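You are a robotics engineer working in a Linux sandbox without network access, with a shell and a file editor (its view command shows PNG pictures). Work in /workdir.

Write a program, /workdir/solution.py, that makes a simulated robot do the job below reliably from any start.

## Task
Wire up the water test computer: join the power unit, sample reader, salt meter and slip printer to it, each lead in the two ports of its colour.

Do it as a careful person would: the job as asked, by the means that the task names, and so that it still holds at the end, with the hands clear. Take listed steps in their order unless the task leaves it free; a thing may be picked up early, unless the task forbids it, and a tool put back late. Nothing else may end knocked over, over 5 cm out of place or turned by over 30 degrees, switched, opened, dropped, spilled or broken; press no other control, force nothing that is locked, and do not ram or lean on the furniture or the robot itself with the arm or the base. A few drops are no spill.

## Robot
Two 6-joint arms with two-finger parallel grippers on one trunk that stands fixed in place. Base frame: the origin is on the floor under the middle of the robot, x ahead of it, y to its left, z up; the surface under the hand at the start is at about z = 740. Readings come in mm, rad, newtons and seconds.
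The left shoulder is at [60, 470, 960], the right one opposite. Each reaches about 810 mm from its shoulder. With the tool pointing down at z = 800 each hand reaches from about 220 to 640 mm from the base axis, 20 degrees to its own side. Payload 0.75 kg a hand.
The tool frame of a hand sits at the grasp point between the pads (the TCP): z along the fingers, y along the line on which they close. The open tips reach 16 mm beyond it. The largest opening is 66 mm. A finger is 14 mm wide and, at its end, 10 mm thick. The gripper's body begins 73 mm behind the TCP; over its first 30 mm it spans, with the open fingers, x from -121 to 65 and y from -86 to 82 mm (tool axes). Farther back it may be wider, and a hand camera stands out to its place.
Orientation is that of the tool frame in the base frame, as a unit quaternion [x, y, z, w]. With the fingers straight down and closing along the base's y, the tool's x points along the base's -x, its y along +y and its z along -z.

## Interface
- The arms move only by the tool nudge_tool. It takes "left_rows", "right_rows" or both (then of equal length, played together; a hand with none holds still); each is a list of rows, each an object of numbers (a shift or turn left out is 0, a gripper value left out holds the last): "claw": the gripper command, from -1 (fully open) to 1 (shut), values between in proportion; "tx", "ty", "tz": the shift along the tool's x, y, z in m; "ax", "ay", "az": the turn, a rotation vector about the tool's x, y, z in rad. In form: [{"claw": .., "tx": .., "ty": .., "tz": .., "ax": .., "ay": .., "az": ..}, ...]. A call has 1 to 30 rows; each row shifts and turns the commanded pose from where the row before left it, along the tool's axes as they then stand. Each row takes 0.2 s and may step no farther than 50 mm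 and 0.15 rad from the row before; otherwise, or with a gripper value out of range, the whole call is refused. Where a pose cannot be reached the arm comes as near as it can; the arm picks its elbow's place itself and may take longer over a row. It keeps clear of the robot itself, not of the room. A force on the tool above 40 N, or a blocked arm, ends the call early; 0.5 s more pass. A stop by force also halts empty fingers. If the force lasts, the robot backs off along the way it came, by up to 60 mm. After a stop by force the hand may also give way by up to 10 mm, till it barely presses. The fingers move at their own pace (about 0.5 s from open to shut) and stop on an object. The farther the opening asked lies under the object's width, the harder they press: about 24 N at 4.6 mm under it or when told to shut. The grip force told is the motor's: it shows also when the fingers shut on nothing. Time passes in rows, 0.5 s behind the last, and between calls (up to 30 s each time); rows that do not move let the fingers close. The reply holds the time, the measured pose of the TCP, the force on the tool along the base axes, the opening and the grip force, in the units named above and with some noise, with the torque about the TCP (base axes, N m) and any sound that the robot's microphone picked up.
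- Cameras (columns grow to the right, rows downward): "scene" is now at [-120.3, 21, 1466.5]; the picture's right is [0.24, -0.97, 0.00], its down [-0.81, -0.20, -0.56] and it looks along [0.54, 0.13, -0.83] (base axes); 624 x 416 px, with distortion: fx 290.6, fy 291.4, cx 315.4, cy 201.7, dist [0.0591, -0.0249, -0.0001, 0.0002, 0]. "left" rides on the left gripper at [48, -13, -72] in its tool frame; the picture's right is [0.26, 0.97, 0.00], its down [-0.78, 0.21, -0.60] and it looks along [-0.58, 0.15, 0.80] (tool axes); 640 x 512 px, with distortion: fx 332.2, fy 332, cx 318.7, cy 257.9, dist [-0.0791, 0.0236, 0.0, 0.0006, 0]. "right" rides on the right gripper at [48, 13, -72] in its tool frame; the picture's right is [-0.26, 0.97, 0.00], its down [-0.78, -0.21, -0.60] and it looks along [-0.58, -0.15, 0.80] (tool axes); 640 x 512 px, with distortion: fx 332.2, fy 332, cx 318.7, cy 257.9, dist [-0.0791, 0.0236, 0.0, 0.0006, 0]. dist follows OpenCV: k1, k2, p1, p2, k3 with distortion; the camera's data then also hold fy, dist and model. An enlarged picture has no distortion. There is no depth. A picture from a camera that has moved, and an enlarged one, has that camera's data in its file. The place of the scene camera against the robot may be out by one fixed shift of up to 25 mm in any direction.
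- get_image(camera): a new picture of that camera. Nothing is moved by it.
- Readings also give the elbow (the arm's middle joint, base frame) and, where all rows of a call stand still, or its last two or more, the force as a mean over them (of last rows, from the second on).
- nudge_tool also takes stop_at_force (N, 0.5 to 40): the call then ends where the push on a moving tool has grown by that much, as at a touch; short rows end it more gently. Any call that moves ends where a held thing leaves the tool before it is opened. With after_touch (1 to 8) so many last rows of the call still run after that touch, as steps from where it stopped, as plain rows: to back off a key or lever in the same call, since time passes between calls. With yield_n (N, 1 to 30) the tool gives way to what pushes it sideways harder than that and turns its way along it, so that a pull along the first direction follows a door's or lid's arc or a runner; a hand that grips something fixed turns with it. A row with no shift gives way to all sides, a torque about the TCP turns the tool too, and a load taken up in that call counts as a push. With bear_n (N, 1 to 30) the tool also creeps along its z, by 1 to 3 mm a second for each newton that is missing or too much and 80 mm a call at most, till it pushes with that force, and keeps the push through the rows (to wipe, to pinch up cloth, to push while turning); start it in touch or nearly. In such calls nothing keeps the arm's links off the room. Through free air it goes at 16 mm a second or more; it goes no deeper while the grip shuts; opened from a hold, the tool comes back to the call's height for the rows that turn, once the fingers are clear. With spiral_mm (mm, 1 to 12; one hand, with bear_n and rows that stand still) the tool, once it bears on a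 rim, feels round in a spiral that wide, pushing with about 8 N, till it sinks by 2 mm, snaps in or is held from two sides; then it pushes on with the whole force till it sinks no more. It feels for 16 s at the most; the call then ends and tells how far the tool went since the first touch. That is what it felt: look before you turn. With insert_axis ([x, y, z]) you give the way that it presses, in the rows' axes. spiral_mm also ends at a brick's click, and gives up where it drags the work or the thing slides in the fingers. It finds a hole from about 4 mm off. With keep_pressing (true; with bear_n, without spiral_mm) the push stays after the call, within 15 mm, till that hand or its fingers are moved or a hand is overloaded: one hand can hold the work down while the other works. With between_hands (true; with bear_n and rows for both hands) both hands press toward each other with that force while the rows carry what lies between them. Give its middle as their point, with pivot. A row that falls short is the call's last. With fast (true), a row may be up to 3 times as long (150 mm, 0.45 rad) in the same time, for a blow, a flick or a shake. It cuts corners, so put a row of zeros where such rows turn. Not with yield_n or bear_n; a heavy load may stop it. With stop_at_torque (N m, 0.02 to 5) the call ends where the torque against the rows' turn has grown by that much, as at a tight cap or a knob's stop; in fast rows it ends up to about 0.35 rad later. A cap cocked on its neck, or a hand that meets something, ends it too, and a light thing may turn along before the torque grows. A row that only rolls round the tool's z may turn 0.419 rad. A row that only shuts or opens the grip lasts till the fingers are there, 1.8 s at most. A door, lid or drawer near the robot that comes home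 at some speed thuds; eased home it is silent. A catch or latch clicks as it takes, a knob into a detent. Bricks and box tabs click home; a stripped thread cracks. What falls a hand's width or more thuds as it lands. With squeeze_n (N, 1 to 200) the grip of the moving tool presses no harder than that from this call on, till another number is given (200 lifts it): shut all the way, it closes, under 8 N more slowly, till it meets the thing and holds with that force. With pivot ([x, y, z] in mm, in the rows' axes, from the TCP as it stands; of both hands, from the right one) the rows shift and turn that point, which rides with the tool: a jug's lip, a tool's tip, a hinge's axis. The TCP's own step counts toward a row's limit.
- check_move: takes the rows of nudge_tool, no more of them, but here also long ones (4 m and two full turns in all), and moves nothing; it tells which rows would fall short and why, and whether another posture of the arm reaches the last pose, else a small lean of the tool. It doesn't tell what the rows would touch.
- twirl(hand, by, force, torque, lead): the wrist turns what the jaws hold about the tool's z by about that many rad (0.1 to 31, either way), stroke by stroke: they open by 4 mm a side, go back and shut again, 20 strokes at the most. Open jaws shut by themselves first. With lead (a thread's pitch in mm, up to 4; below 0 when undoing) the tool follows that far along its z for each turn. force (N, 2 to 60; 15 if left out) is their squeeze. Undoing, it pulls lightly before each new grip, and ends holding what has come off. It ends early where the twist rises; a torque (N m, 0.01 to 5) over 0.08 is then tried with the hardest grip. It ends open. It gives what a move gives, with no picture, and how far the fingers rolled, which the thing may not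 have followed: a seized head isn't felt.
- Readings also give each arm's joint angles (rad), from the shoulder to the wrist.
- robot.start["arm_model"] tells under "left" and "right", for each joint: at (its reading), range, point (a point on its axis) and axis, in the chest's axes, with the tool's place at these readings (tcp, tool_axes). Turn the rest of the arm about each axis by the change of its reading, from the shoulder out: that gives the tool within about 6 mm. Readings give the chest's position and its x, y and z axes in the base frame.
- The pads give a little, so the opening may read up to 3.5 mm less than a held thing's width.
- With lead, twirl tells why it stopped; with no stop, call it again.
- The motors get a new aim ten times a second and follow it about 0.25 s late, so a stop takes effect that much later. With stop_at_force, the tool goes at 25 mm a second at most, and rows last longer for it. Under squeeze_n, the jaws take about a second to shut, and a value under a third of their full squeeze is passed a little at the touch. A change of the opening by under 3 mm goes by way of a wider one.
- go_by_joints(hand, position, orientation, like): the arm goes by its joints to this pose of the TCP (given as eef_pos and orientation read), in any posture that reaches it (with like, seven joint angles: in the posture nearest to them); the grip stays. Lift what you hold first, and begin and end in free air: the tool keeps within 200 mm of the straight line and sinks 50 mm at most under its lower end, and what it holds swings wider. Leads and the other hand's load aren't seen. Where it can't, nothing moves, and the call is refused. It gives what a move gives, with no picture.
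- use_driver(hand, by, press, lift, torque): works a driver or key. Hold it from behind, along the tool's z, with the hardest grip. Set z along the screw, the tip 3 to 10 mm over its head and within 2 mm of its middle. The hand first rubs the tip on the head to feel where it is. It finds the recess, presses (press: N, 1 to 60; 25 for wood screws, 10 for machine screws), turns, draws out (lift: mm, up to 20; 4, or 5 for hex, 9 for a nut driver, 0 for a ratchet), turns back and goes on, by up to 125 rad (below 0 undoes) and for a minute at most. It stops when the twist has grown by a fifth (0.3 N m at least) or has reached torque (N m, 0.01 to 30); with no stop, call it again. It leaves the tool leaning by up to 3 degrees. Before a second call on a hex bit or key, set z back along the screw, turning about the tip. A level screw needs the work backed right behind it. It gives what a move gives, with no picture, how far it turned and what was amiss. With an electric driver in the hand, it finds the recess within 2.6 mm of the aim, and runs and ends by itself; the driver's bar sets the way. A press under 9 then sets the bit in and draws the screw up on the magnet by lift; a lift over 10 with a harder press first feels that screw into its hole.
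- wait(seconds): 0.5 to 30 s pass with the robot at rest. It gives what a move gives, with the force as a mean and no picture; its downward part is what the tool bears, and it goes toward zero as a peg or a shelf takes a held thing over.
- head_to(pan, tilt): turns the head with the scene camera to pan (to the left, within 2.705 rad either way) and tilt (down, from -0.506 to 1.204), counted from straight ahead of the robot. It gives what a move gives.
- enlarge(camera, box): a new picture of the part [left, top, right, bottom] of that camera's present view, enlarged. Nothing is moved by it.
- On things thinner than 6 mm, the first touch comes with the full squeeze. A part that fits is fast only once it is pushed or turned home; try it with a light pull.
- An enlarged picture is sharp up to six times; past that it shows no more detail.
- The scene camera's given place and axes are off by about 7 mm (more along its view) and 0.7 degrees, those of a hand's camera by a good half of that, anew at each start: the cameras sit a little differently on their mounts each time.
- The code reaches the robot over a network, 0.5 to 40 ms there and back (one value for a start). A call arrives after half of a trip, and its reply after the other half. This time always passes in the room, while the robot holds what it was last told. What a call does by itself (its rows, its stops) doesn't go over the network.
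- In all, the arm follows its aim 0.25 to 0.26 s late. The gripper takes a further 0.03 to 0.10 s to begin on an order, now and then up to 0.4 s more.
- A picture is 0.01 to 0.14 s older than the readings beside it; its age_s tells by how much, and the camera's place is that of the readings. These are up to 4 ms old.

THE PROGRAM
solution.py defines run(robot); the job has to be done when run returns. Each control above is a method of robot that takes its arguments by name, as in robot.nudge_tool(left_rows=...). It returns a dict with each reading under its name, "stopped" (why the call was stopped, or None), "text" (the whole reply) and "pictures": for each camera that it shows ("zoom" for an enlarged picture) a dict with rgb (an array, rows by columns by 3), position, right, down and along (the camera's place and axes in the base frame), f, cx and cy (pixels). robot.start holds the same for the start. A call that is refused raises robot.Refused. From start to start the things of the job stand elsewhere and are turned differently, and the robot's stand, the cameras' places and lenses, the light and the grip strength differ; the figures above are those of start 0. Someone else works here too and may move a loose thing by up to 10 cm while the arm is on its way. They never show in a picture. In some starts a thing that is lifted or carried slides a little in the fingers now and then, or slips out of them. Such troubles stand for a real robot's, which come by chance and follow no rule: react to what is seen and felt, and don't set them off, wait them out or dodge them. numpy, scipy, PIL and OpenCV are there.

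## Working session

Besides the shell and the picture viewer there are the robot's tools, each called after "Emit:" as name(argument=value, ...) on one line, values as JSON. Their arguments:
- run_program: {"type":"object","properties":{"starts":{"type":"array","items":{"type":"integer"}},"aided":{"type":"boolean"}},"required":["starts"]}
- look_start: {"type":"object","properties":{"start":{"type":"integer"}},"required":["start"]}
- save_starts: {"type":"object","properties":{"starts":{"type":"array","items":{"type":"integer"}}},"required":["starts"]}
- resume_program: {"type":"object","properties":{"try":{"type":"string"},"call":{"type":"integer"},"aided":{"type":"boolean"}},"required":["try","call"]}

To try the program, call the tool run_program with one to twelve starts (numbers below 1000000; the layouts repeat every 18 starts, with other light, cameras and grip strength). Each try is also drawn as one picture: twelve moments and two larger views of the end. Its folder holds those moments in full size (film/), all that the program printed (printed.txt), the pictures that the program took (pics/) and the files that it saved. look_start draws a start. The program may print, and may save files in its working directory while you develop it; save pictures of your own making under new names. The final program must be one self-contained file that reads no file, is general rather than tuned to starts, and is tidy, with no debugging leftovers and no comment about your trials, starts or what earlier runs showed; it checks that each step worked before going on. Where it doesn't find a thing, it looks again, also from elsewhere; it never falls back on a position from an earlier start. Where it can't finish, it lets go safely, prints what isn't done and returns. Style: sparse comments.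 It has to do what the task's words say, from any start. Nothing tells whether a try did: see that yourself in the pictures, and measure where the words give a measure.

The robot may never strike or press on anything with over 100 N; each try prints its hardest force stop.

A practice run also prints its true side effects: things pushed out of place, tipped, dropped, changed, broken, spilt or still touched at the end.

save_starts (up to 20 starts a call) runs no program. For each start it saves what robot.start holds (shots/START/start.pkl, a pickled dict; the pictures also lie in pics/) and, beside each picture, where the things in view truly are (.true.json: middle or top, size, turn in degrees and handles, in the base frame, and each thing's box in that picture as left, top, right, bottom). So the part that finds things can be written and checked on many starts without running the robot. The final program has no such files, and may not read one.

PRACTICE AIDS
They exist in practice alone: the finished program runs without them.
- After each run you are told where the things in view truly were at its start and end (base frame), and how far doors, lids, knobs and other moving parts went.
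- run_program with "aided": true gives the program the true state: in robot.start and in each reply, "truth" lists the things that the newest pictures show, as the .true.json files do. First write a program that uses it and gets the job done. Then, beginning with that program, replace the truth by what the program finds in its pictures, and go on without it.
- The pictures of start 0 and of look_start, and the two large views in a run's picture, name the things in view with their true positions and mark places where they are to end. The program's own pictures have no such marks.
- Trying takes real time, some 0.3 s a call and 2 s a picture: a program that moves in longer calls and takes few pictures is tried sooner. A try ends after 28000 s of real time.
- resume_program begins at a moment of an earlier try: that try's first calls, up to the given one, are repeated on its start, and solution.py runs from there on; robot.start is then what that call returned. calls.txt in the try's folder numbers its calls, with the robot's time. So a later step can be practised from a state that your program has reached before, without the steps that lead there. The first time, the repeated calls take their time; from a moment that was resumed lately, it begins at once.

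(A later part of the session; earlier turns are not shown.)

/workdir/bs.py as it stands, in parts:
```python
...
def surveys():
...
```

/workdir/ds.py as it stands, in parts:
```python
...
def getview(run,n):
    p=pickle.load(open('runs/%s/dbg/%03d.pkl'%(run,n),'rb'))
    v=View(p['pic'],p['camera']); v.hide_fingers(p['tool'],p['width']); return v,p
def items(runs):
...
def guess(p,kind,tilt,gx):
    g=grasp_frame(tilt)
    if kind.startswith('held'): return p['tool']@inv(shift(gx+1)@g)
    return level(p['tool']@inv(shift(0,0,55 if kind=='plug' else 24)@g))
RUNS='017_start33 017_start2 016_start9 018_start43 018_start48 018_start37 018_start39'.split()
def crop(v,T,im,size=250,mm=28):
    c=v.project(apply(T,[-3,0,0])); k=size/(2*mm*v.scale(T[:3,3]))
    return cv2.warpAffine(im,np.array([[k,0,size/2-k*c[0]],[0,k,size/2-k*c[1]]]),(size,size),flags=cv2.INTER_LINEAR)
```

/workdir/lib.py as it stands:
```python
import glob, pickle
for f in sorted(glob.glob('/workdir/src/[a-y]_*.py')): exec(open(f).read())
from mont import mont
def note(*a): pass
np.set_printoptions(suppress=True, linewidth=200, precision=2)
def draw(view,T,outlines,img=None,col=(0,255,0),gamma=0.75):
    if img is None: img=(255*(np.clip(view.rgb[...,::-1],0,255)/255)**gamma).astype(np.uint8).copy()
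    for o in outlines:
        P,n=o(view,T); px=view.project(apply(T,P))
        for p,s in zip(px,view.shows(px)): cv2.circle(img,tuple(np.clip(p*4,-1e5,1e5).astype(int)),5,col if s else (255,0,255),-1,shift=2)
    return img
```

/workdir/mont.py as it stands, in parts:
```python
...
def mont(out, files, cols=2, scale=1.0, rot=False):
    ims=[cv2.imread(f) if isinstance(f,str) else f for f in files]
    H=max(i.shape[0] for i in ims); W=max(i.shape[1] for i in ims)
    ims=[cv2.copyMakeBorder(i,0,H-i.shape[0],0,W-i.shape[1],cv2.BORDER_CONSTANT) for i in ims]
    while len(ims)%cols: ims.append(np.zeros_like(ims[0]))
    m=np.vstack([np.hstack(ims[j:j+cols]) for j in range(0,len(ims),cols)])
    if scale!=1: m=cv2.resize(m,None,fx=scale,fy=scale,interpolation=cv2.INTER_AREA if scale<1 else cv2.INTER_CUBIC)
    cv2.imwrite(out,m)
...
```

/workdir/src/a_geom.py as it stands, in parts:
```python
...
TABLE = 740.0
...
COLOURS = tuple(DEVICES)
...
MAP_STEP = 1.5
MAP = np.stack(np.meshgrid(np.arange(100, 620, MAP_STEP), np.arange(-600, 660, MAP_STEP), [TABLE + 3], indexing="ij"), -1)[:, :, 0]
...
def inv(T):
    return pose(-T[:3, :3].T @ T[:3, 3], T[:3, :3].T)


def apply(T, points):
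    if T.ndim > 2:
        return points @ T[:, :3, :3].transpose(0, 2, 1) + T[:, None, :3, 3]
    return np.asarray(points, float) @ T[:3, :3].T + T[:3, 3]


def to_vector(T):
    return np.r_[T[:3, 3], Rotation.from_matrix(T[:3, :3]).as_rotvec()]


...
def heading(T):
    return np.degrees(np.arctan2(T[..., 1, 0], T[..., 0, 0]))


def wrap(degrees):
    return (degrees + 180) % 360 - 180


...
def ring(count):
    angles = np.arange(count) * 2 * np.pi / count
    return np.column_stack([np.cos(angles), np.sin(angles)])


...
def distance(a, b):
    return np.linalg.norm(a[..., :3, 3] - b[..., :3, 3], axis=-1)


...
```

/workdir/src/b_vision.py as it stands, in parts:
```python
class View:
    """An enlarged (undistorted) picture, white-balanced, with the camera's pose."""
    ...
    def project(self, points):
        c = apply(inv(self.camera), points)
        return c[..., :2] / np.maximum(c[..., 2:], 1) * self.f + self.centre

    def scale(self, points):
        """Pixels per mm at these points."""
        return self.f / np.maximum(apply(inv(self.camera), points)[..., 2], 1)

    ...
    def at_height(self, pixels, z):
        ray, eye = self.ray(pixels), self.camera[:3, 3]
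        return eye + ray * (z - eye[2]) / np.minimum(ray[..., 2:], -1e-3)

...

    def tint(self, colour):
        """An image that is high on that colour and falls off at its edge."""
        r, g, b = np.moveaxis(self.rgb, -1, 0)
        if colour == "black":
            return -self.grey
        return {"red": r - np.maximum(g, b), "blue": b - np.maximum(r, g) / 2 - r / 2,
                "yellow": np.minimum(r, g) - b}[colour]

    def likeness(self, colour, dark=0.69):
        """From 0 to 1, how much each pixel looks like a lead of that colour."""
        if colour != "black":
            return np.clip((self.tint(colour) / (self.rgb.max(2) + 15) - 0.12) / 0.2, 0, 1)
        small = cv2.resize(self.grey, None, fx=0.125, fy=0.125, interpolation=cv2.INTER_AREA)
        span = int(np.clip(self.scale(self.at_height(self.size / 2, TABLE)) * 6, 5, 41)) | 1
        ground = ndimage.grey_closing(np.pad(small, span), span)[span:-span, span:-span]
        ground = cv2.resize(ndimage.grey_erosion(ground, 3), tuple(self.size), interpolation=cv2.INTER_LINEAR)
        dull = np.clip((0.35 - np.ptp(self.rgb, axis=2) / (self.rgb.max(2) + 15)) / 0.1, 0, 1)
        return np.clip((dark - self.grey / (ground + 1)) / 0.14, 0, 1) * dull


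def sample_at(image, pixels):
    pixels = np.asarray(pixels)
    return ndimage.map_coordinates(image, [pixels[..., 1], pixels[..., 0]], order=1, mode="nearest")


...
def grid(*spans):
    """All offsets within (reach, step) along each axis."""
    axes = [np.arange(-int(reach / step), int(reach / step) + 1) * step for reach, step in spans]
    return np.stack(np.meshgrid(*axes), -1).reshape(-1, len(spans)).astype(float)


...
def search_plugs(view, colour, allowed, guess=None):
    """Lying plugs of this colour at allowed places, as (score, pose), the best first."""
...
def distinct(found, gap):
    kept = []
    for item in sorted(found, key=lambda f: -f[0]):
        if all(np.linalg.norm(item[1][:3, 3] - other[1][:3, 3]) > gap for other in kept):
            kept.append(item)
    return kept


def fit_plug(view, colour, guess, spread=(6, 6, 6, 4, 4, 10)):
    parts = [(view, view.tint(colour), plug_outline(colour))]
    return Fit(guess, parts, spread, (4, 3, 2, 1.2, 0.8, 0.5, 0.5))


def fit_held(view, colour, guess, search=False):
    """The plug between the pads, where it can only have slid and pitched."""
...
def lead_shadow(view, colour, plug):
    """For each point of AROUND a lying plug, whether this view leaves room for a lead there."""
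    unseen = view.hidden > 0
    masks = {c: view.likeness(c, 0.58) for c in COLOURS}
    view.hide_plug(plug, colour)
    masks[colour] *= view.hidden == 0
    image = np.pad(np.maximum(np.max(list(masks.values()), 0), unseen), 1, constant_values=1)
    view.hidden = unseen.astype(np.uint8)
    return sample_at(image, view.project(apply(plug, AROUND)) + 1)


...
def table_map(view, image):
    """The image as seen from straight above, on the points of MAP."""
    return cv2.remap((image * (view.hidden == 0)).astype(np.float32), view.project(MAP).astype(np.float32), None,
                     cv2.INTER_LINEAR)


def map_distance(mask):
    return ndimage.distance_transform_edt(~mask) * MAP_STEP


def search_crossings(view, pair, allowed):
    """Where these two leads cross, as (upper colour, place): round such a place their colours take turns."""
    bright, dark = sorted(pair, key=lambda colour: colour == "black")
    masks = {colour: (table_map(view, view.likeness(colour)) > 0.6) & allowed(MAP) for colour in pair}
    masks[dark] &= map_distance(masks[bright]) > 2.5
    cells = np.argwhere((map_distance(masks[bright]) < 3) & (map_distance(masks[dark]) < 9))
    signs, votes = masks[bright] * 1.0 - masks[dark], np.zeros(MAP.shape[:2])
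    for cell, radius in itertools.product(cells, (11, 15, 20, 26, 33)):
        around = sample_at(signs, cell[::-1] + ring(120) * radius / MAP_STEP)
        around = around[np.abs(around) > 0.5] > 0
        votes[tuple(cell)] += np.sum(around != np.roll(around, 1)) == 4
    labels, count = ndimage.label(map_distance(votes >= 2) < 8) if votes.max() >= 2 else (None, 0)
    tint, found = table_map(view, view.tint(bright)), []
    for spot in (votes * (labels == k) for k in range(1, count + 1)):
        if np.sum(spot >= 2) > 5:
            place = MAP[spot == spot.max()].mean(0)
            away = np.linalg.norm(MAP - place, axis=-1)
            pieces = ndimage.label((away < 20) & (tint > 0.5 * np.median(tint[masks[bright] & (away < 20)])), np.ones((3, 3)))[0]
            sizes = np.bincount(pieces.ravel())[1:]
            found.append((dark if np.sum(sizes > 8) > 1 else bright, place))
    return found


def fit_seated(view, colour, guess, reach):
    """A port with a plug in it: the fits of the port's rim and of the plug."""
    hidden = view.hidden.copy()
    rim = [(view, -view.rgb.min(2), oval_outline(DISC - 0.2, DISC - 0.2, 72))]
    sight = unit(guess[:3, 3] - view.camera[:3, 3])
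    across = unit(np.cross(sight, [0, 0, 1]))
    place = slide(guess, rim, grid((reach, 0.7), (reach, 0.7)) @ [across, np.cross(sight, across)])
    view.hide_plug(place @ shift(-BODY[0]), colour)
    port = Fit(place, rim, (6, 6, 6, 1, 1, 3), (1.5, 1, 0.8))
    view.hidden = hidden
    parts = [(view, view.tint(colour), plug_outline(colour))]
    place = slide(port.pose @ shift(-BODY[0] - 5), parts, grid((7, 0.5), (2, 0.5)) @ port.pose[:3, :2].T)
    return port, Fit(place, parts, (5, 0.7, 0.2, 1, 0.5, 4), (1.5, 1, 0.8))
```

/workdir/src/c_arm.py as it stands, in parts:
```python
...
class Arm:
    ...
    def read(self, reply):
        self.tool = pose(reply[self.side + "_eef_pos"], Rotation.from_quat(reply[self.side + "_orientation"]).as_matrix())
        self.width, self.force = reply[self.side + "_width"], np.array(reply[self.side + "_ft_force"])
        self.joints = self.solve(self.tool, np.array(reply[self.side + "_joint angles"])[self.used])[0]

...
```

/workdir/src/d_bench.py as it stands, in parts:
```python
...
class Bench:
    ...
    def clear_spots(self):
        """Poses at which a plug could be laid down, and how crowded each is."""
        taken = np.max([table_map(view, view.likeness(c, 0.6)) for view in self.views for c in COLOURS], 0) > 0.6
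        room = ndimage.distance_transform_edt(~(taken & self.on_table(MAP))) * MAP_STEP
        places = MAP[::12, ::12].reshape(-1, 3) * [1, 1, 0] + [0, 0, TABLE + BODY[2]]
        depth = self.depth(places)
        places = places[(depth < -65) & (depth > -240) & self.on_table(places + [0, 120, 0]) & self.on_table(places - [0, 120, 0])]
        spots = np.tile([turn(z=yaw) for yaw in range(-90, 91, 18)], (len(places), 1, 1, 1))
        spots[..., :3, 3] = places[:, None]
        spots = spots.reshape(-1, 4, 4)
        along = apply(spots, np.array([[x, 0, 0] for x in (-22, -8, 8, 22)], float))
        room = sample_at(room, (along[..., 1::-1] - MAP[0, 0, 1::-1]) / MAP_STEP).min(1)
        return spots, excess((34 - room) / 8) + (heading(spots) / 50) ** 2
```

View /workdir/v/m.png

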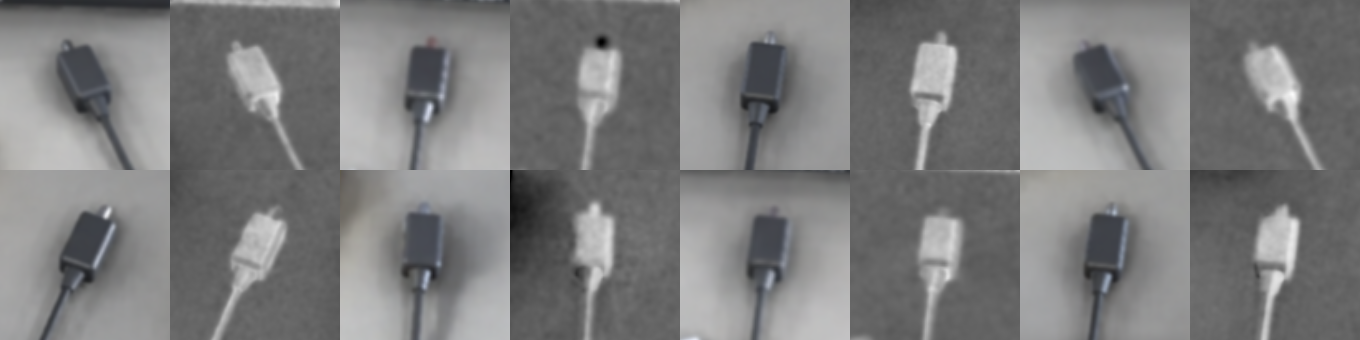

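```bash
cd /workdir && cat > t19.py <<'E'
from ds import *
import random
random.seed(1); ims=[]
for kinds in (('plug',),('plug2',),('held0',),('held',)):
    I=[i for i in items(RUNS) if i[3]=='black' and i[2] in kinds]
    for run,n,kind,colour,tilt,gx in random.sample(I,6):
        v,p=getview(run,n); T=guess(p,kind,tilt,gx)
        c=crop(v,T,v.rgb,170,34); g=np.percentile(c,80)
        ims.append(np.clip(255*(c/g*0.6)**0.75,0,255)[...,::-1].astype(np.uint8))
        ch=np.log((c[...,2]+4)/(c[...,0]+4))
        ims.append(cv2.cvtColor(np.clip(100+ch*700,0,255).astype(np.uint8),cv2.COLOR_GRAY2BGR))
mont('v/m.png',ims,8,1)
E
python3 t19.py
```

```text
(no output)
```

View /workdir/v/m.png

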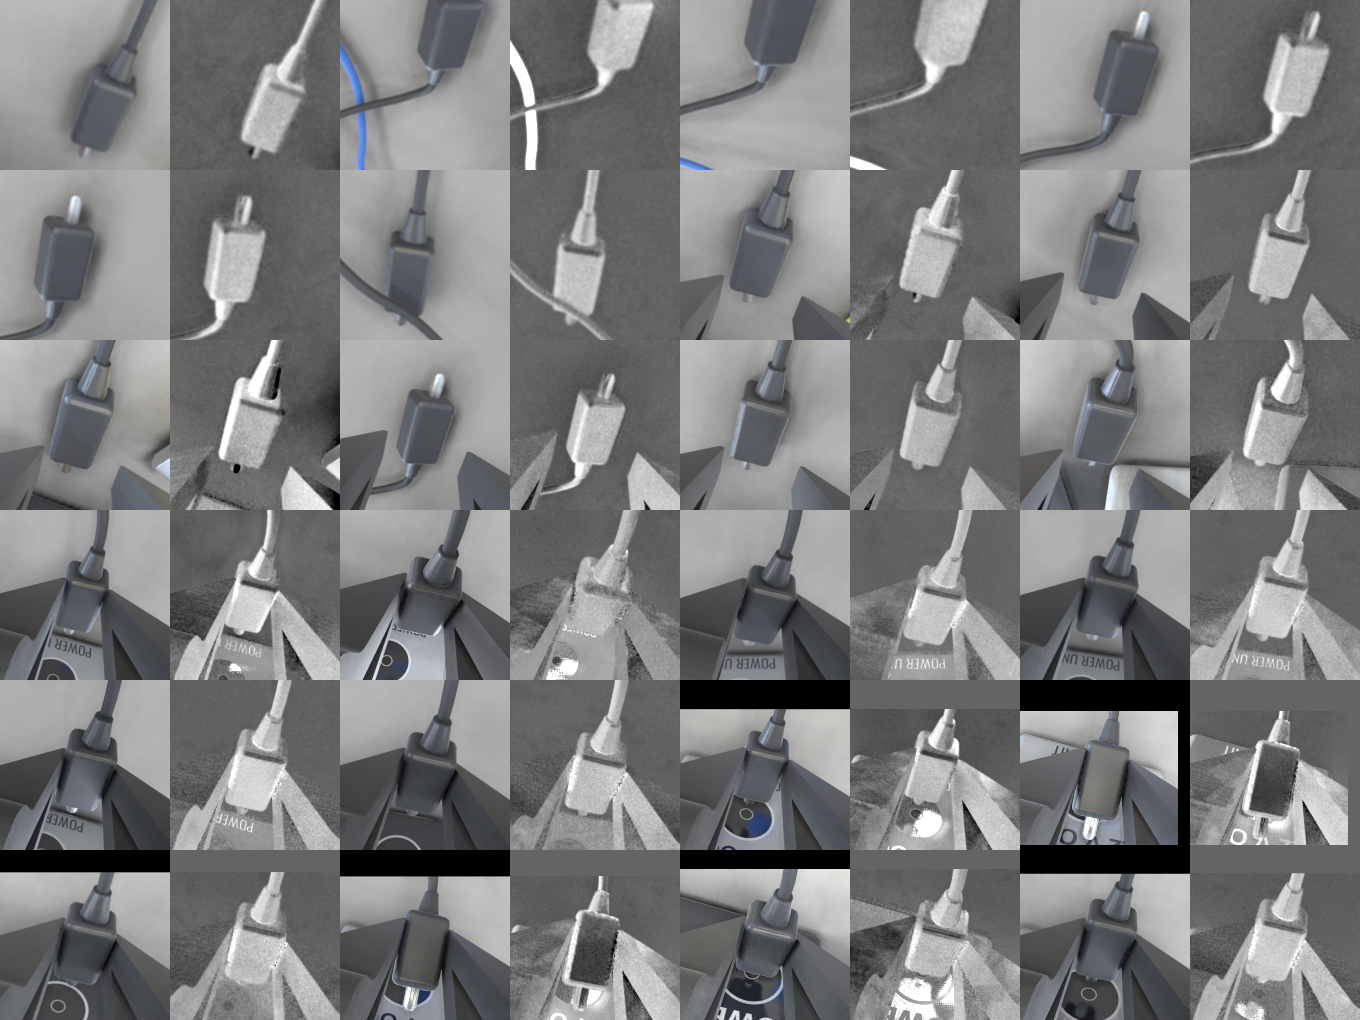

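```bash
cd /workdir && python3 - <<'E'
p='src/b_vision.py'; s=open(p).read()
s=s.replace('''        if colour == "black":
            return -self.grey
        return {''','''        if colour == "black":
            return 250 * self.bluish() - 25 * np.log(self.grey + 4)
        return {''')
s=s.replace('''    def tint(self, colour):''','''    def bluish(self):
        """Black plastic is slightly blue, which shadows are not."""
        r, _, b = np.moveaxis(cv2.GaussianBlur(self.rgb, (0, 0), 1.0), -1, 0)
        return np.clip(np.log((b + 4) / (r + 4)), -0.05, 0.18)

    def tint(self, colour):''')
s=s.replace('''def likeness(self, colour, dark=0.69):''','''def likeness(self, colour):''')
s=s.replace('''        return np.clip((dark - self.grey / (ground + 1)) / 0.14, 0, 1) * dull
''','''        return np.clip((0.76 - self.grey / (ground + 1)) / 0.14, 0, 1) * dull * np.clip(self.bluish() / 0.06 - 0.2, 0.25, 1)
''')
s=s.replace('view.likeness(c, 0.58)','view.likeness(c)')
open(p,'w').write(s)
p='src/d_bench.py'; s=open(p).read()
s=s.replace('view.likeness(c, 0.6)','view.likeness(c)')
open(p,'w').write(s)
E
python3 bs.py
cat > t20.py <<'E'
from ds import *
import sys
new=View.tint
def old(self,c): return -self.grey if c=='black' else new(self,c)
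def mk(a,b): return lambda self,c: a*self.bluish()-b*np.log(self.grey+4) if c=='black' else new(self,c)
V={'old':old,'250/25':mk(250,25),'250/60':mk(250,60),'300/0':mk(300,0)}
I=[i for i in items(RUNS) if i[3]=='black']
for kind in ('plug2','held0','held'):
    R={k:[] for k in V}
    for run,n,_,colour,tilt,gx in [i for i in I if i[2]==kind][:40]:
        v,p=getview(run,n); T=guess(p,kind,tilt,gx)
        for k,f in V.items():
            View.tint=f
            fit=fit_plug(v,colour,T,(3,3,3,4,5,4)) if kind=='plug2' else fit_held(v,colour,T)
            R[k].append(np.r_[fit.support,to_vector(inv(T)@fit.pose)*[1,1,1,57,57,57]])
    for k in V:
        r=np.array(R[k]); print(kind,len(r),k,'support',np.percentile(r[:,0],[15,50]),'median',np.median(r[:,1:],0),'mad',1.5*np.median(np.abs(r[:,1:]-np.median(r[:,1:],0)),0))
E
time python3 t20.py
```

```text
tart0 0.76 0.76 | 0.00    tart7 0.84 0.84 | 0.46    tart9 0.78 0.84 | 0.66 [ 444. -452.]   tart9 0.80 0.85 | 0.65 [ 445. -452.]   tart9 0.78 0.85 | 0.65 [ 445. -452.]   tart2 0.80 0.87 | 0.00    art33 0.83 0.86 | 0.69 [ 410. -423.]   art37 0.76 0.84 | 0.65 [ 258. -406.]   art39 0.65 0.76 | 0.00    art43 0.84 0.86 | 0.00    art48 0.83 0.86 | 0.00    art36 0.79 0.85 | 0.00    art45 0.73 0.83 | 0.64 [ 445. -457.]   art49 0.72 0.78 | 0.00    art50 0.76 0.81 | 0.69 [ 420. -459.]   art51 0.63 0.79 | 0.66 [ 420. -453.]   art55 0.68 0.83 | 0.68 [ 241. -439.]   art56 0.63 0.73 | 0.56    art57 0.73 0.80 | 0.00    art61 0.65 0.75 | 0.00    
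 [0.63 0.63 0.65 0.65 0.68 0.72] [0.65 0.66 0.66 0.68 0.69 0.69]
plug2 30 old support [0.37 0.69] median [-1.68 -0.28 -1.19  0.78 -0.71  0.07] mad [2.32 2.61 2.23 3.09 1.62 0.68]
plug2 30 250/25 support [0.32 0.75] median [-1.91 -0.48 -0.96 -0.21 -0.17 -0.24] mad [1.61 2.52 1.75 2.54 1.55 0.83]
plug2 30 250/60 support [0.33 0.73] median [-1.79 -0.37 -0.98  0.6  -0.62 -0.06] mad [1.8  2.72 1.57 1.77 1.81 0.63]
plug2 30 300/0 support [0.3  0.57] median [-1.97 -0.47 -0.98 -0.27  0.26 -0.31] mad [1.46 2.28 2.08 2.41 1.16 0.83]
held0 16 old support [0.75 0.84] median [-1.36  0.23  2.16  0.12 -1.84 -0.38] mad [1.24 0.13 0.98 0.24 0.78 0.28]
held0 16 250/25 support [0.83 0.89] median [-1.17  0.24  2.01  0.05 -1.26 -0.35] mad [0.92 0.14 1.16 0.22 1.39 0.35]
held0 16 250/60 support [0.79 0.89] median [-1.11  0.26  2.02  0.04 -1.47 -0.43] mad [1.11 0.15 1.15 0.19 0.94 0.23]
held0 16 300/0 support [0.58 0.73] median [-0.88  0.27  2.03  0.03 -0.57 -0.18] mad [1.14 0.16 0.92 0.14 1.72 0.44]
held 40 old support [0.64 0.76] median [-0.6   0.35  1.63  0.09 -1.34 -0.33] mad [1.03 0.16 1.19 0.21 1.07 0.3 ]
held 40 250/25 support [0.79 0.87] median [-0.81  0.32  1.79  0.13 -0.88 -0.4 ] mad [0.95 0.1  1.22 0.21 1.29 0.32]
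held 40 250/60 support [0.8  0.86] median [-0.71  0.36  1.68  0.13 -1.09 -0.4 ] mad [0.87 0.15 1.2  0.23 0.97 0.27]
held 40 300/0 support [0.71 0.77] median [-1.58  0.24  2.69  0.02 -0.56 -0.16] mad [1.23 0.09 0.84 0.13 1.54 0.46]
real	0m33.439s
user	0m32.589s
sys	0m0.295s
```

```bash
cd /workdir && cat > t21.py <<'E'
from bs import *
S=surveys(); ims=[]
for run,b,views,plugs in S:
    for r,k in (('51',1),('51',2),('56',1)):
        if run[-2:]==r:
            v=views[k]; ims+=[(255*(np.clip(v.rgb[...,::-1],0,255)/255)**0.75).astype(np.uint8),cv2.cvtColor((255*v.likeness('black')).astype(np.uint8),cv2.COLOR_GRAY2BGR)]
mont('v/m.png',ims,2,0.8)
E
python3 t21.py
```

```text
(no output)
```

View /workdir/v/m.png

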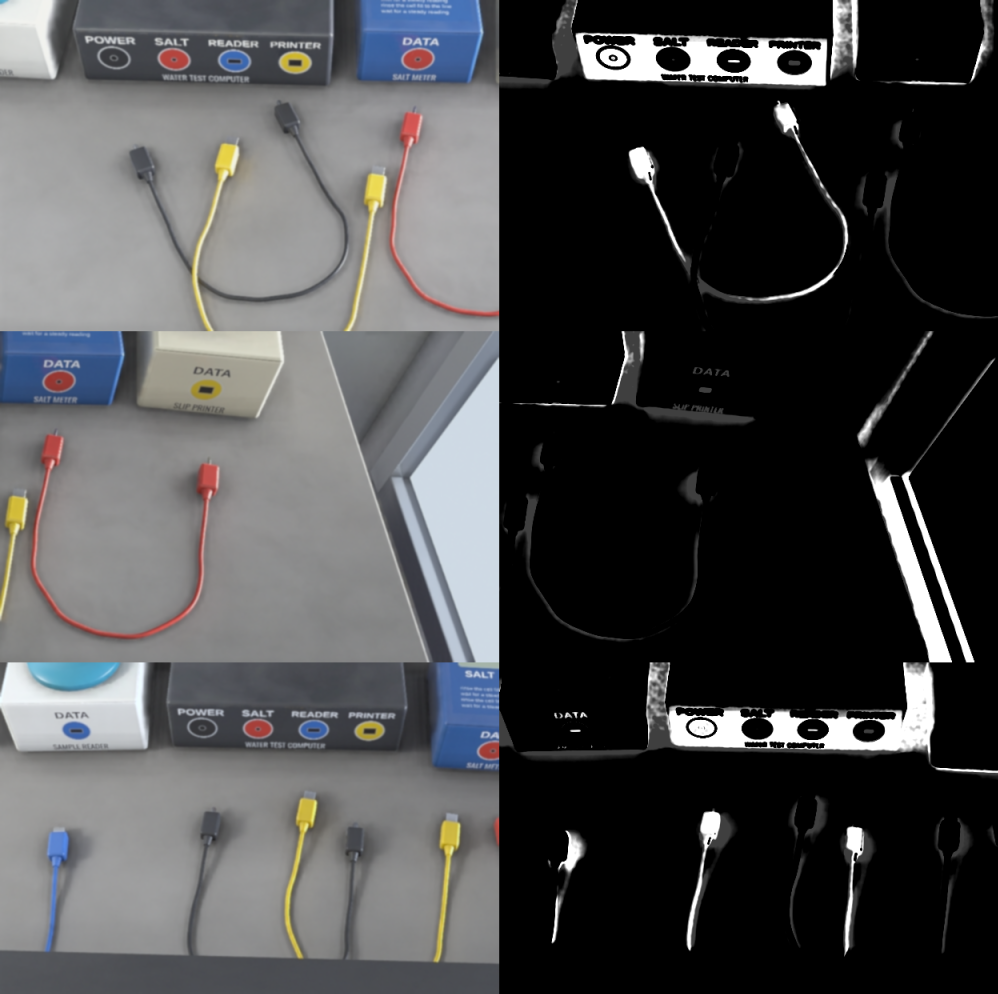

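```bash
cd /workdir && cat > t22.py <<'E'
from bs import *
S=surveys(); orig=View.likeness
def parts(self):
    if not hasattr(self,'_p'):
        small = cv2.resize(self.grey, None, fx=0.125, fy=0.125, interpolation=cv2.INTER_AREA)
        span = int(np.clip(self.scale(self.at_height(self.size / 2, TABLE)) * 6, 5, 41)) | 1
        ground = ndimage.grey_closing(np.pad(small, span), span)[span:-span, span:-span]
        ground = cv2.resize(ndimage.grey_erosion(ground, 3), tuple(self.size), interpolation=cv2.INTER_LINEAR)
        dull = np.clip((0.35 - np.ptp(self.rgb, axis=2) / (self.rgb.max(2) + 15)) / 0.1, 0, 1)
        self._p=(self.grey/(ground+1),self.bluish(),dull)
    return self._p
def run(name,f):
    View.likeness=lambda self,c: f(*parts(self)).astype(np.float32)
    lo=[];hi=[]
    for r,b,views,plugs in S[1:2]+S[4:]:
        found=distinct([f_ for v in views[:2] for f_ in search_plugs(v,'black',b.on_table)],28)
        lo+=[max([s for s,T in found if distance(T,P)<25 and abs(wrap(heading(T)-heading(P)))<25],default=0) for P in plugs['black']]
        hi.append(max([s for s,T in found if all(distance(T,P)>25 for P in plugs['black'])],default=0))
    print(name,np.sort(lo)[:6],np.median(lo).round(2),np.sort(hi)[-4:],flush=True)
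cl=lambda x:np.clip(x,0,1)
run('a',lambda r,c,d:cl((0.69-r)/0.14)*d*np.clip(c/0.05-0.6,0.15,1))
run('b',lambda r,c,d:cl((0.85-r)/0.15)*d*cl((c-0.05)/0.04))
for k,t in ((4,0.72),(4,0.65),(6,0.9),(6,0.82),(3,0.6)):
    run(f'sum{k} {t}',lambda r,c,d:cl((1-r+k*np.minimum(c,0.13)-t)/0.16+0.5)*d*cl((0.9-r)/0.1))
E
time python3 t22.py
```

```text
a [0.51 0.56 0.57 0.57 0.58 0.63] 0.73 [0.   0.44 0.58 0.61]
b [0.   0.5  0.57 0.59 0.61 0.62] 0.74 [0.47 0.58 0.61 0.62]
sum4 0.72 [0.56 0.6  0.6  0.64 0.66 0.67] 0.78 [0.48 0.5  0.62 0.64]
sum4 0.65 [0.65 0.67 0.71 0.72 0.74 0.75] 0.86 [0.49 0.6  0.61 0.63]
sum6 0.9 [0.   0.   0.49 0.56 0.62 0.64] 0.74 [0.43 0.56 0.64 0.65]
sum6 0.82 [0.58 0.63 0.64 0.67 0.7  0.71] 0.81 [0.47 0.63 0.64 0.66]
sum3 0.6 [0.65 0.66 0.71 0.71 0.72 0.73] 0.85 [0.52 0.54 0.61 0.61]
real	1m3.190s
user	1m2.231s
sys	0m1.407s
```

```bash
cd /workdir && sed -i '/^run(/d; /^for k,t/,$d' t22.py && cat >> t22.py <<'E'
for r,b,views,plugs in S[1:2]+S[4:]:
    v=views[1]; ra,c,d=parts(v); o=r[-2:]
    for P in plugs['black']:
        f=max([f for f in search_plugs(v,'black',b.on_table) if distance(f[1],P)<30],key=lambda f:f[0],default=(0,None))
        if f[1] is None: continue
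        px=v.project(apply(f[1],grid((11,1),(6,1),(0,1))+[0,0,4])); q=v.project(apply(f[1],np.c_[ring(40)*[26,19],np.full(40,-7)]))
        o+='  r %.2f %.2f c %.2f %.2f out %.2f'%(*np.percentile(sample_at(ra,px),[50,85]),*np.percentile(sample_at(c,px),[50,15]),np.median(sample_at(c,q)))
    print(o)
for k,t in ((4,0.58),(3,0.53),(3,0.48),(2,0.45)):
    run(f'sum{k} {t}',lambda r,c,d:cl((1-r+k*np.minimum(c,0.13)-t)/0.16+0.5)*d*cl((0.95-r)/0.1))
E
time python3 t22.py
```

```text
t7  r 0.41 0.42 c 0.12 0.11 out -0.01  r 0.45 0.45 c 0.13 0.12 out -0.01
t9  r 0.44 0.46 c 0.12 0.12 out -0.00  r 0.50 0.50 c 0.14 0.13 out 0.00
t2  r 0.44 0.46 c 0.12 0.09 out 0.00  r 0.42 0.49 c 0.13 0.11 out 0.00
33  r 0.47 0.54 c 0.12 0.11 out 0.01  r 0.45 0.48 c 0.13 0.12 out 0.00
37  r 0.44 0.50 c 0.11 0.10 out -0.01  r 0.42 0.46 c 0.13 0.11 out -0.01
39  r 0.45 0.56 c 0.11 0.10 out -0.01  r 0.46 0.51 c 0.11 0.10 out -0.00
43  r 0.44 0.45 c 0.13 0.12 out 0.00  r 0.52 0.52 c 0.14 0.13 out -0.00
48  r 0.45 0.53 c 0.14 0.12 out 0.00  r 0.45 0.58 c 0.13 0.12 out 0.00
36  r 0.45 0.51 c 0.12 0.11 out -0.00  r 0.49 0.52 c 0.14 0.13 out 0.00
45  r 0.42 0.43 c 0.11 0.10 out -0.02  r 0.45 0.46 c 0.13 0.12 out -0.01
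49  r 0.44 0.52 c 0.12 0.11 out -0.00  r 0.43 0.52 c 0.12 0.11 out -0.00
50  r 0.44 0.46 c 0.13 0.12 out -0.01  r 0.45 0.46 c 0.12 0.12 out -0.01
51  r 0.46 0.50 c 0.10 0.08 out 0.00  r 0.44 0.47 c 0.12 0.12 out 0.00
55  r 0.46 0.51 c 0.09 0.08 out -0.01  r 0.43 0.46 c 0.11 0.10 out -0.00
56  r 0.47 0.50 c 0.12 0.11 out 0.00  r 0.45 0.46 c 0.12 0.11 out 0.00
57  r 0.48 0.50 c 0.11 0.08 out 0.00  r 0.46 0.50 c 0.11 0.10 out 0.00
61  r 0.45 0.49 c 0.12 0.10 out -0.01  r 0.49 0.56 c 0.13 0.12 out -0.01
sum4 0.58 [0.73 0.75 0.78 0.8  0.82 0.83] 0.91 [0.55 0.61 0.61 0.65]
sum3 0.53 [0.74 0.74 0.79 0.8  0.81 0.82] 0.91 [0.54 0.59 0.61 0.61]
sum3 0.48 [0.   0.78 0.79 0.8  0.85 0.86] 0.94 [0.61 0.61 0.61 0.65]
sum2 0.45 [0.   0.74 0.76 0.79 0.81 0.82] 0.93 [0.57 0.58 0.6  0.62]
real	0m44.899s
user	0m44.360s
sys	0m0.904s
```

```bash
cd /workdir && python3 - <<'E'
p='src/b_vision.py'; s=open(p).read()
s=s.replace("return 250 * self.bluish() - 25 * np.log(self.grey + 4)","return 250 * self.bluish() - 45 * np.log(self.grey + 4)")
s=s.replace("-0.05, 0.18)","-0.05, 0.15)")
s=s.replace('''        return np.clip((0.76 - self.grey / (ground + 1)) / 0.14, 0, 1) * dull * np.clip(self.bluish() / 0.06 - 0.2, 0.25, 1)
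''','''        shade = 1 - self.grey / (ground + 1)
        return np.clip((shade + 4 * self.bluish() - 0.48) / 0.16, 0, 1) * np.clip(10 * shade - 0.5, 0, 1) * dull
''')
open(p,'w').write(s)
E
python3 bs.py
cat > t23.py <<'E'
from ds import *
for s in (36,55,57,61,49,50,51,45):
    run=f'020_start{s}'; o=str(s)
    for l in [l for l in open(f'runs/{run}/log.txt') if 'crossings' in l]:
        v,p=getview(run,int(l.split()[1][1:]))
        o+=' | '+' '.join('%s %d,%d'%(c,*q[:2]) for c,q in search_crossings(v,('black','yellow'),lambda P:P[...,0]<470))
    print(o)
# hand search scores for black
o=[]
for run,n,kind,colour,tilt,gx in items(RUNS):
    if colour=='black' and kind=='plug':
        v,p=getview(run,n); T=guess(p,kind,tilt,gx)
        f=search_plugs(v,colour,lambda q:np.linalg.norm(q-T[:3,3])<60,T); o.append([round(x[0],2) for x in f[:2]])
print(o)
E
time python3 t23.py
```

```text
tart0 0.88 0.93 | 0.63 [497. 628.]   tart7 0.95 0.96 | 0.65 [165. 488.]   tart9 0.92 0.96 | 0.65 [ 385. -453.]   tart9 0.91 0.96 | 0.65 [ 334. -453.]   tart9 0.91 0.96 | 0.65 [ 347. -452.]   tart2 0.93 0.95 | 0.00    art33 0.91 0.96 | 0.65 [ 285. -423.]   art37 0.87 0.94 | 0.58    art39 0.77 0.92 | 0.00    art43 0.95 0.95 | 0.52    art48 0.94 0.93 | 0.00    art36 0.92 0.96 | 0.00    art45 0.90 0.95 | 0.65 [ 482. -459.]   art49 0.85 0.89 | 0.00    art50 0.93 0.96 | 0.65 [ 238. -456.]   art51 0.75 0.92 | 0.65 [ 263. -451.]   art55 0.83 0.96 | 0.68 [ 240. -439.]   art56 0.82 0.88 | 0.57    art57 0.84 0.95 | 0.00    art61 0.85 0.90 | 0.53    
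 [0.75 0.77 0.82 0.83 0.84 0.85] [0.65 0.65 0.65 0.65 0.65 0.68]
36 | yellow 253,120 | yellow 253,117
55 | black 229,87 | black 223,87
57 |  | yellow 213,-56
61 |  | 
49 | black 173,75 | 
50 | black 260,39 | black 265,52
51 |  | yellow 227,10
45 | black 329,68 yellow 433,84 | black 328,74 yellow 428,88
[[0.93], [0.9], [0.86], [0.93], [0.79], [0.77], [0.87], [0.93], [0.89], [0.93], [0.95], [0.92], [0.85], [0.87], [0.91], [0.82], [0.78], [0.76], [0.62], [0.61], [0.57, 0.56], [0.68], [0.66], [0.65], [0.74], [0.74], [0.69], [0.77], [0.64], [0.84], [0.81], [0.89]]
real	0m17.148s
user	0m16.509s
sys	0m0.677s
```

```bash
cd /workdir && cat > t24.py <<'E'
from ds import *
ims=[]
for s,k in ((57,0),(57,1),(51,0),(51,1),(49,0),(49,1)):
    run=f'020_start{s}'
    l=[l for l in open(f'runs/{run}/log.txt') if 'crossings' in l][k]
    v,p=getview(run,int(l.split()[1][1:]))
    m=lambda im:table_map(v,im)[10:270,250:550][::-1,::-1]
    ims.append(np.dstack([m(v.likeness('black'))*255,m(v.likeness('yellow'))*255,m(v.grey)*0.7]).clip(0,255).astype(np.uint8))
mont('v/m.png',ims,3,1.4)
E
python3 t24.py
```

```text
(no output)
```

View /workdir/v/m.png

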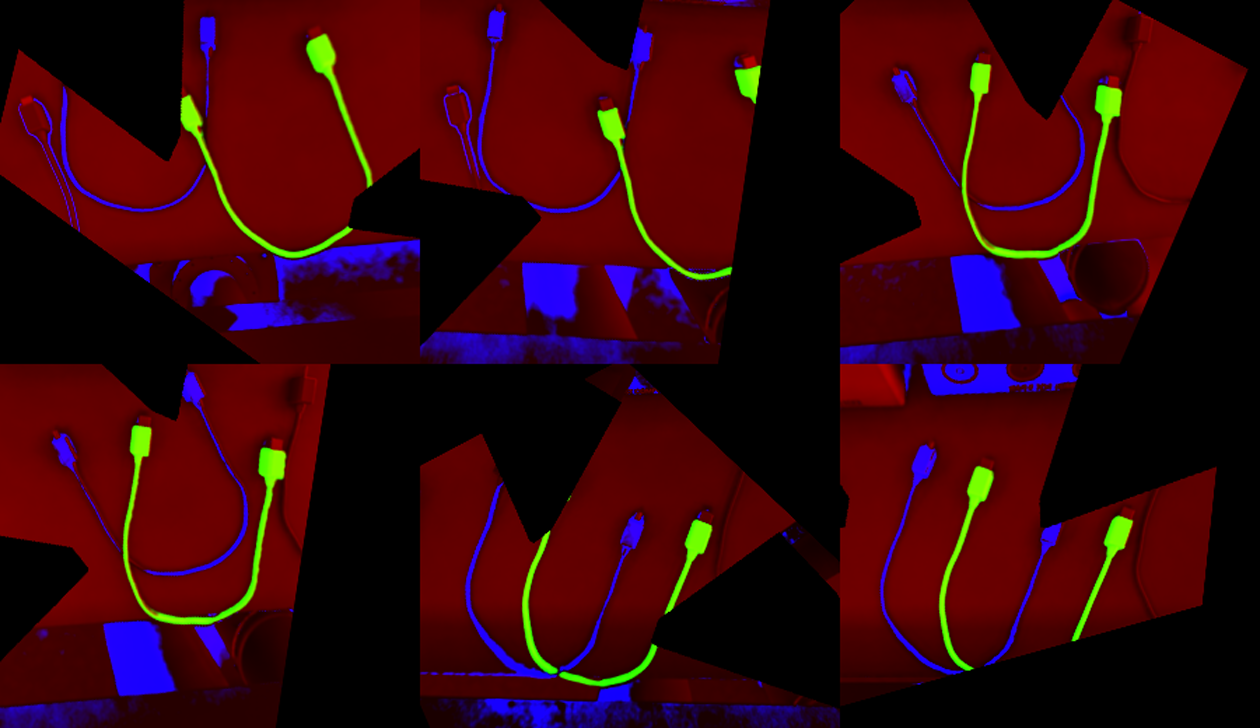

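```bash
cd /workdir && python3 - <<'E'
p='src/b_vision.py'; s=open(p).read()
a=s.index('def search_crossings'); b=s.index('def fit_seated')
s=s[:a]+'''def search_crossings(view, pair, allowed):
    """Where these two leads cross, as (upper colour, place): round such a place their colours take turns."""
    bright, dark = sorted(pair, key=lambda colour: colour == "black")
    masks = {colour: table_map(view, view.likeness(colour)) > 0.6 for colour in pair}
    if dark == "black":
        grey = table_map(view, view.grey)
        masks[dark] = (grey < 0.76 * ndimage.grey_closing(grey, 7)) & (map_distance(grey < 1) > 3)
    masks[dark] &= map_distance(masks[bright]) > 2
    cells = np.argwhere((map_distance(masks[bright]) < 3) & (map_distance(masks[dark]) < 12) & allowed(MAP))
    signs, votes = masks[bright] * 1.0 - masks[dark], np.zeros(MAP.shape[:2])
    for cell, radius in itertools.product(cells, (11, 15, 19, 24, 30, 36)):
        around = sample_at(signs, cell[::-1] + ring(150) * radius / MAP_STEP)
        around = around[np.abs(around) > 0.5] > 0
        votes[tuple(cell)] += np.sum(around != np.roll(around, 1)) == 4
    labels, count = ndimage.label(ndimage.binary_dilation(votes >= 3, iterations=5))
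    tint, found = table_map(view, view.tint(bright)), []
    for spot in (votes * (labels == k) for k in range(1, count + 1)):
        if np.sum(spot >= 3) > 5:
            place = MAP[spot == spot.max()].mean(0)
            near = np.linalg.norm(MAP - place, axis=-1) < 20
            pieces = ndimage.label(near & (tint > 0.5 * np.median(tint[masks[bright] & near])), np.ones((3, 3)))[0]
            found.append((dark if np.sum(np.bincount(pieces.ravel())[1:] > 8) > 1 else bright, place))
            note(spot.max(), np.sum(spot >= 3))
    return found


'''+s[b:]
open(p,'w').write(s)
E
cat > t23.py <<'E'
from ds import *
import lib
def note(*a): print(a,end='')
lib.note=note
for s in (36,55,57,61,49,50,51,45):
    run=f'020_start{s}'; o=str(s)
    for l in [l for l in open(f'runs/{run}/log.txt') if 'crossings' in l]:
        v,p=getview(run,int(l.split()[1][1:]))
        o+=' | '+' '.join('%s %d,%d'%(c,*q[:2]) for c,q in search_crossings(v,('black','yellow'),lambda P:P[...,0]<470))
    print(o)
for run in '017_start33 017_start2 018_start37 018_start39 018_start43 016_start9 018_start48'.split():
    n=int([l for l in open(f'runs/{run}/log.txt') if 'crossings' in l][0].split()[1][1:]); o=run
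    for k in (n-1,n):
        v,p=getview(run,k); o+=' | '+' '.join('%s %d,%d'%(c,*q[:2]) for c,q in search_crossings(v,('black','yellow'),lambda P:P[...,0]<450))
    print(o)
E
time python3 t23.py | sed 's/np.float64//g; s/np.int64//g'
```

```text
((6.0), (512))((4.0), (28))((6.0), (227))36 | yellow 257,123 yellow 230,10 | yellow 263,124
((6.0), (211))((6.0), (185))55 | black 228,85 | black 224,87
((4.0), (35))((6.0), (217))((6.0), (260))57 | yellow 235,-91 yellow 344,6 | yellow 342,10
61 |  | 
((6.0), (283))49 | black 173,76 | 
((6.0), (106))((6.0), (108))50 | black 263,44 | black 263,45
((6.0), (296))((6.0), (131))((5.0), (276))((6.0), (241))((6.0), (137))((5.0), (207))51 | yellow 250,-32 yellow 296,91 yellow 352,-57 | yellow 240,-26 yellow 296,89 yellow 339,-60
((6.0), (175))((6.0), (184))((6.0), (176))((6.0), (188))45 | black 330,69 yellow 431,84 | black 329,75 yellow 423,89
((5.0), (129))017_start33 | yellow 307,86 | 
((6.0), (163))((6.0), (170))017_start2 | black 181,-79 | black 190,-19
((6.0), (179))((6.0), (214))018_start37 | black 223,86 | black 220,46
((6.0), (291))018_start39 |  | yellow 220,-70
((3.0), (10))018_start43 |  | yellow 212,-39
((6.0), (221))016_start9 | yellow 421,77 | 
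((4.0), (58))018_start48 |  | yellow 226,-141
real	0m34.724s
user	0m33.964s
sys	0m1.161s
```

```bash
cd /workdir && for v in "0.68 3.5" "0.72 5"; do set -- $v; sed -i "s/grey < 0\.[0-9]* \* ndimage.grey_closing/grey < $1 * ndimage.grey_closing/; s/masks\[dark\] &= map_distance(masks\[bright\]) > [0-9.]*/masks[dark] \&= map_distance(masks[bright]) > $2/; s/map_distance(masks\[dark\]) < 12/map_distance(masks[dark]) < 16/" src/b_vision.py; echo $v; python3 t23.py | sed 's/np.float64//g; s/np.int64//g; s/[()]\+/ /g; s/\.0 ,//g'; done
```

```text
0.68 3.5
 6  178 5  129 36 | yellow 253,120 | yellow 256,119
 6  178 6  182 55 | black 230,87 | black 224,87
 5  97 3  28 57 | yellow 339,3 | yellow 342,9
61 |  | 
 6  190 49 | black 173,77 | 
 6  132 6  133 50 | black 263,44 | black 264,46
 6  101 4  135 6  96 4  106 51 | yellow 297,91 yellow 346,-54 | yellow 297,91 yellow 347,-58
 6  155 6  135 6  155 6  138 45 | black 330,69 yellow 433,84 | black 328,75 yellow 427,89
 4  90 017_start33 | yellow 302,86 | 
 6  125 6  153 017_start2 | black 181,-79 | black 190,-20
 6  159 6  177 018_start37 | black 225,89 | black 221,47
018_start39 |  | 
018_start43 |  | 
 6  143 016_start9 | yellow 428,76 | 
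018_start48 |  | 
0.72 5
 5  165 5  108 36 | yellow 254,120 | yellow 258,118
 6  169 6  169 55 | black 229,86 | black 224,87
 4  61 57 | yellow 343,4 | 
61 |  | 
 5  144 49 | black 175,80 | 
 6  129 6  135 50 | black 263,45 | black 264,46
 5  97 4  144 5  96 4  113 51 | yellow 298,91 yellow 345,-54 | yellow 296,89 yellow 346,-58
 6  153 5  115 6  152 5  121 45 | black 329,69 yellow 433,84 | black 328,75 yellow 429,88
 3  64 017_start33 | yellow 304,86 | 
 6  125 6  149 017_start2 | black 180,-80 | black 190,-19
 6  152 6  171 018_start37 | black 225,89 | black 221,47
018_start39 |  | 
018_start43 |  | 
 5  121 016_start9 | yellow 429,75 | 
018_start48 |  | 
```

```bash
cd /workdir && python3 - <<'E'
p='src/b_vision.py'; s=open(p).read()
a=s.index('    masks = {colour: table_map(view, view.likeness(colour)) > 0.6 for colour in pair}'); b=s.index('    cells = np.argwhere((map_distance(masks[bright]) < 3)')
s=s[:a]+'''    masks = {colour: table_map(view, view.likeness(colour)) > 0.6 for colour in COLOURS[1:]}
    grey = table_map(view, view.grey)
    masks["black"] = (grey < 0.68 * ndimage.grey_closing(grey, 7)) & (map_distance(np.any([grey < 1, *masks.values()], 0)) > 3.5)
'''+s[b:]
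s=s.replace("            note(spot.max(), np.sum(spot >= 3))\n","")
open(p,'w').write(s)
E
python3 t23.py
```

```text
36 | yellow 253,120 | yellow 256,119
55 | black 230,87 | black 224,87
57 | yellow 339,3 | yellow 342,9
61 |  | 
49 | black 173,77 | 
50 | black 263,44 | black 264,46
51 | yellow 297,91 | yellow 297,91
45 | black 330,69 yellow 433,84 | black 328,75 yellow 427,89
017_start33 | yellow 302,86 | 
017_start2 | black 181,-79 | black 190,-20
018_start37 | black 225,89 | black 221,47
018_start39 |  | 
018_start43 |  | 
016_start9 | yellow 428,76 | 
018_start48 |  | 
```

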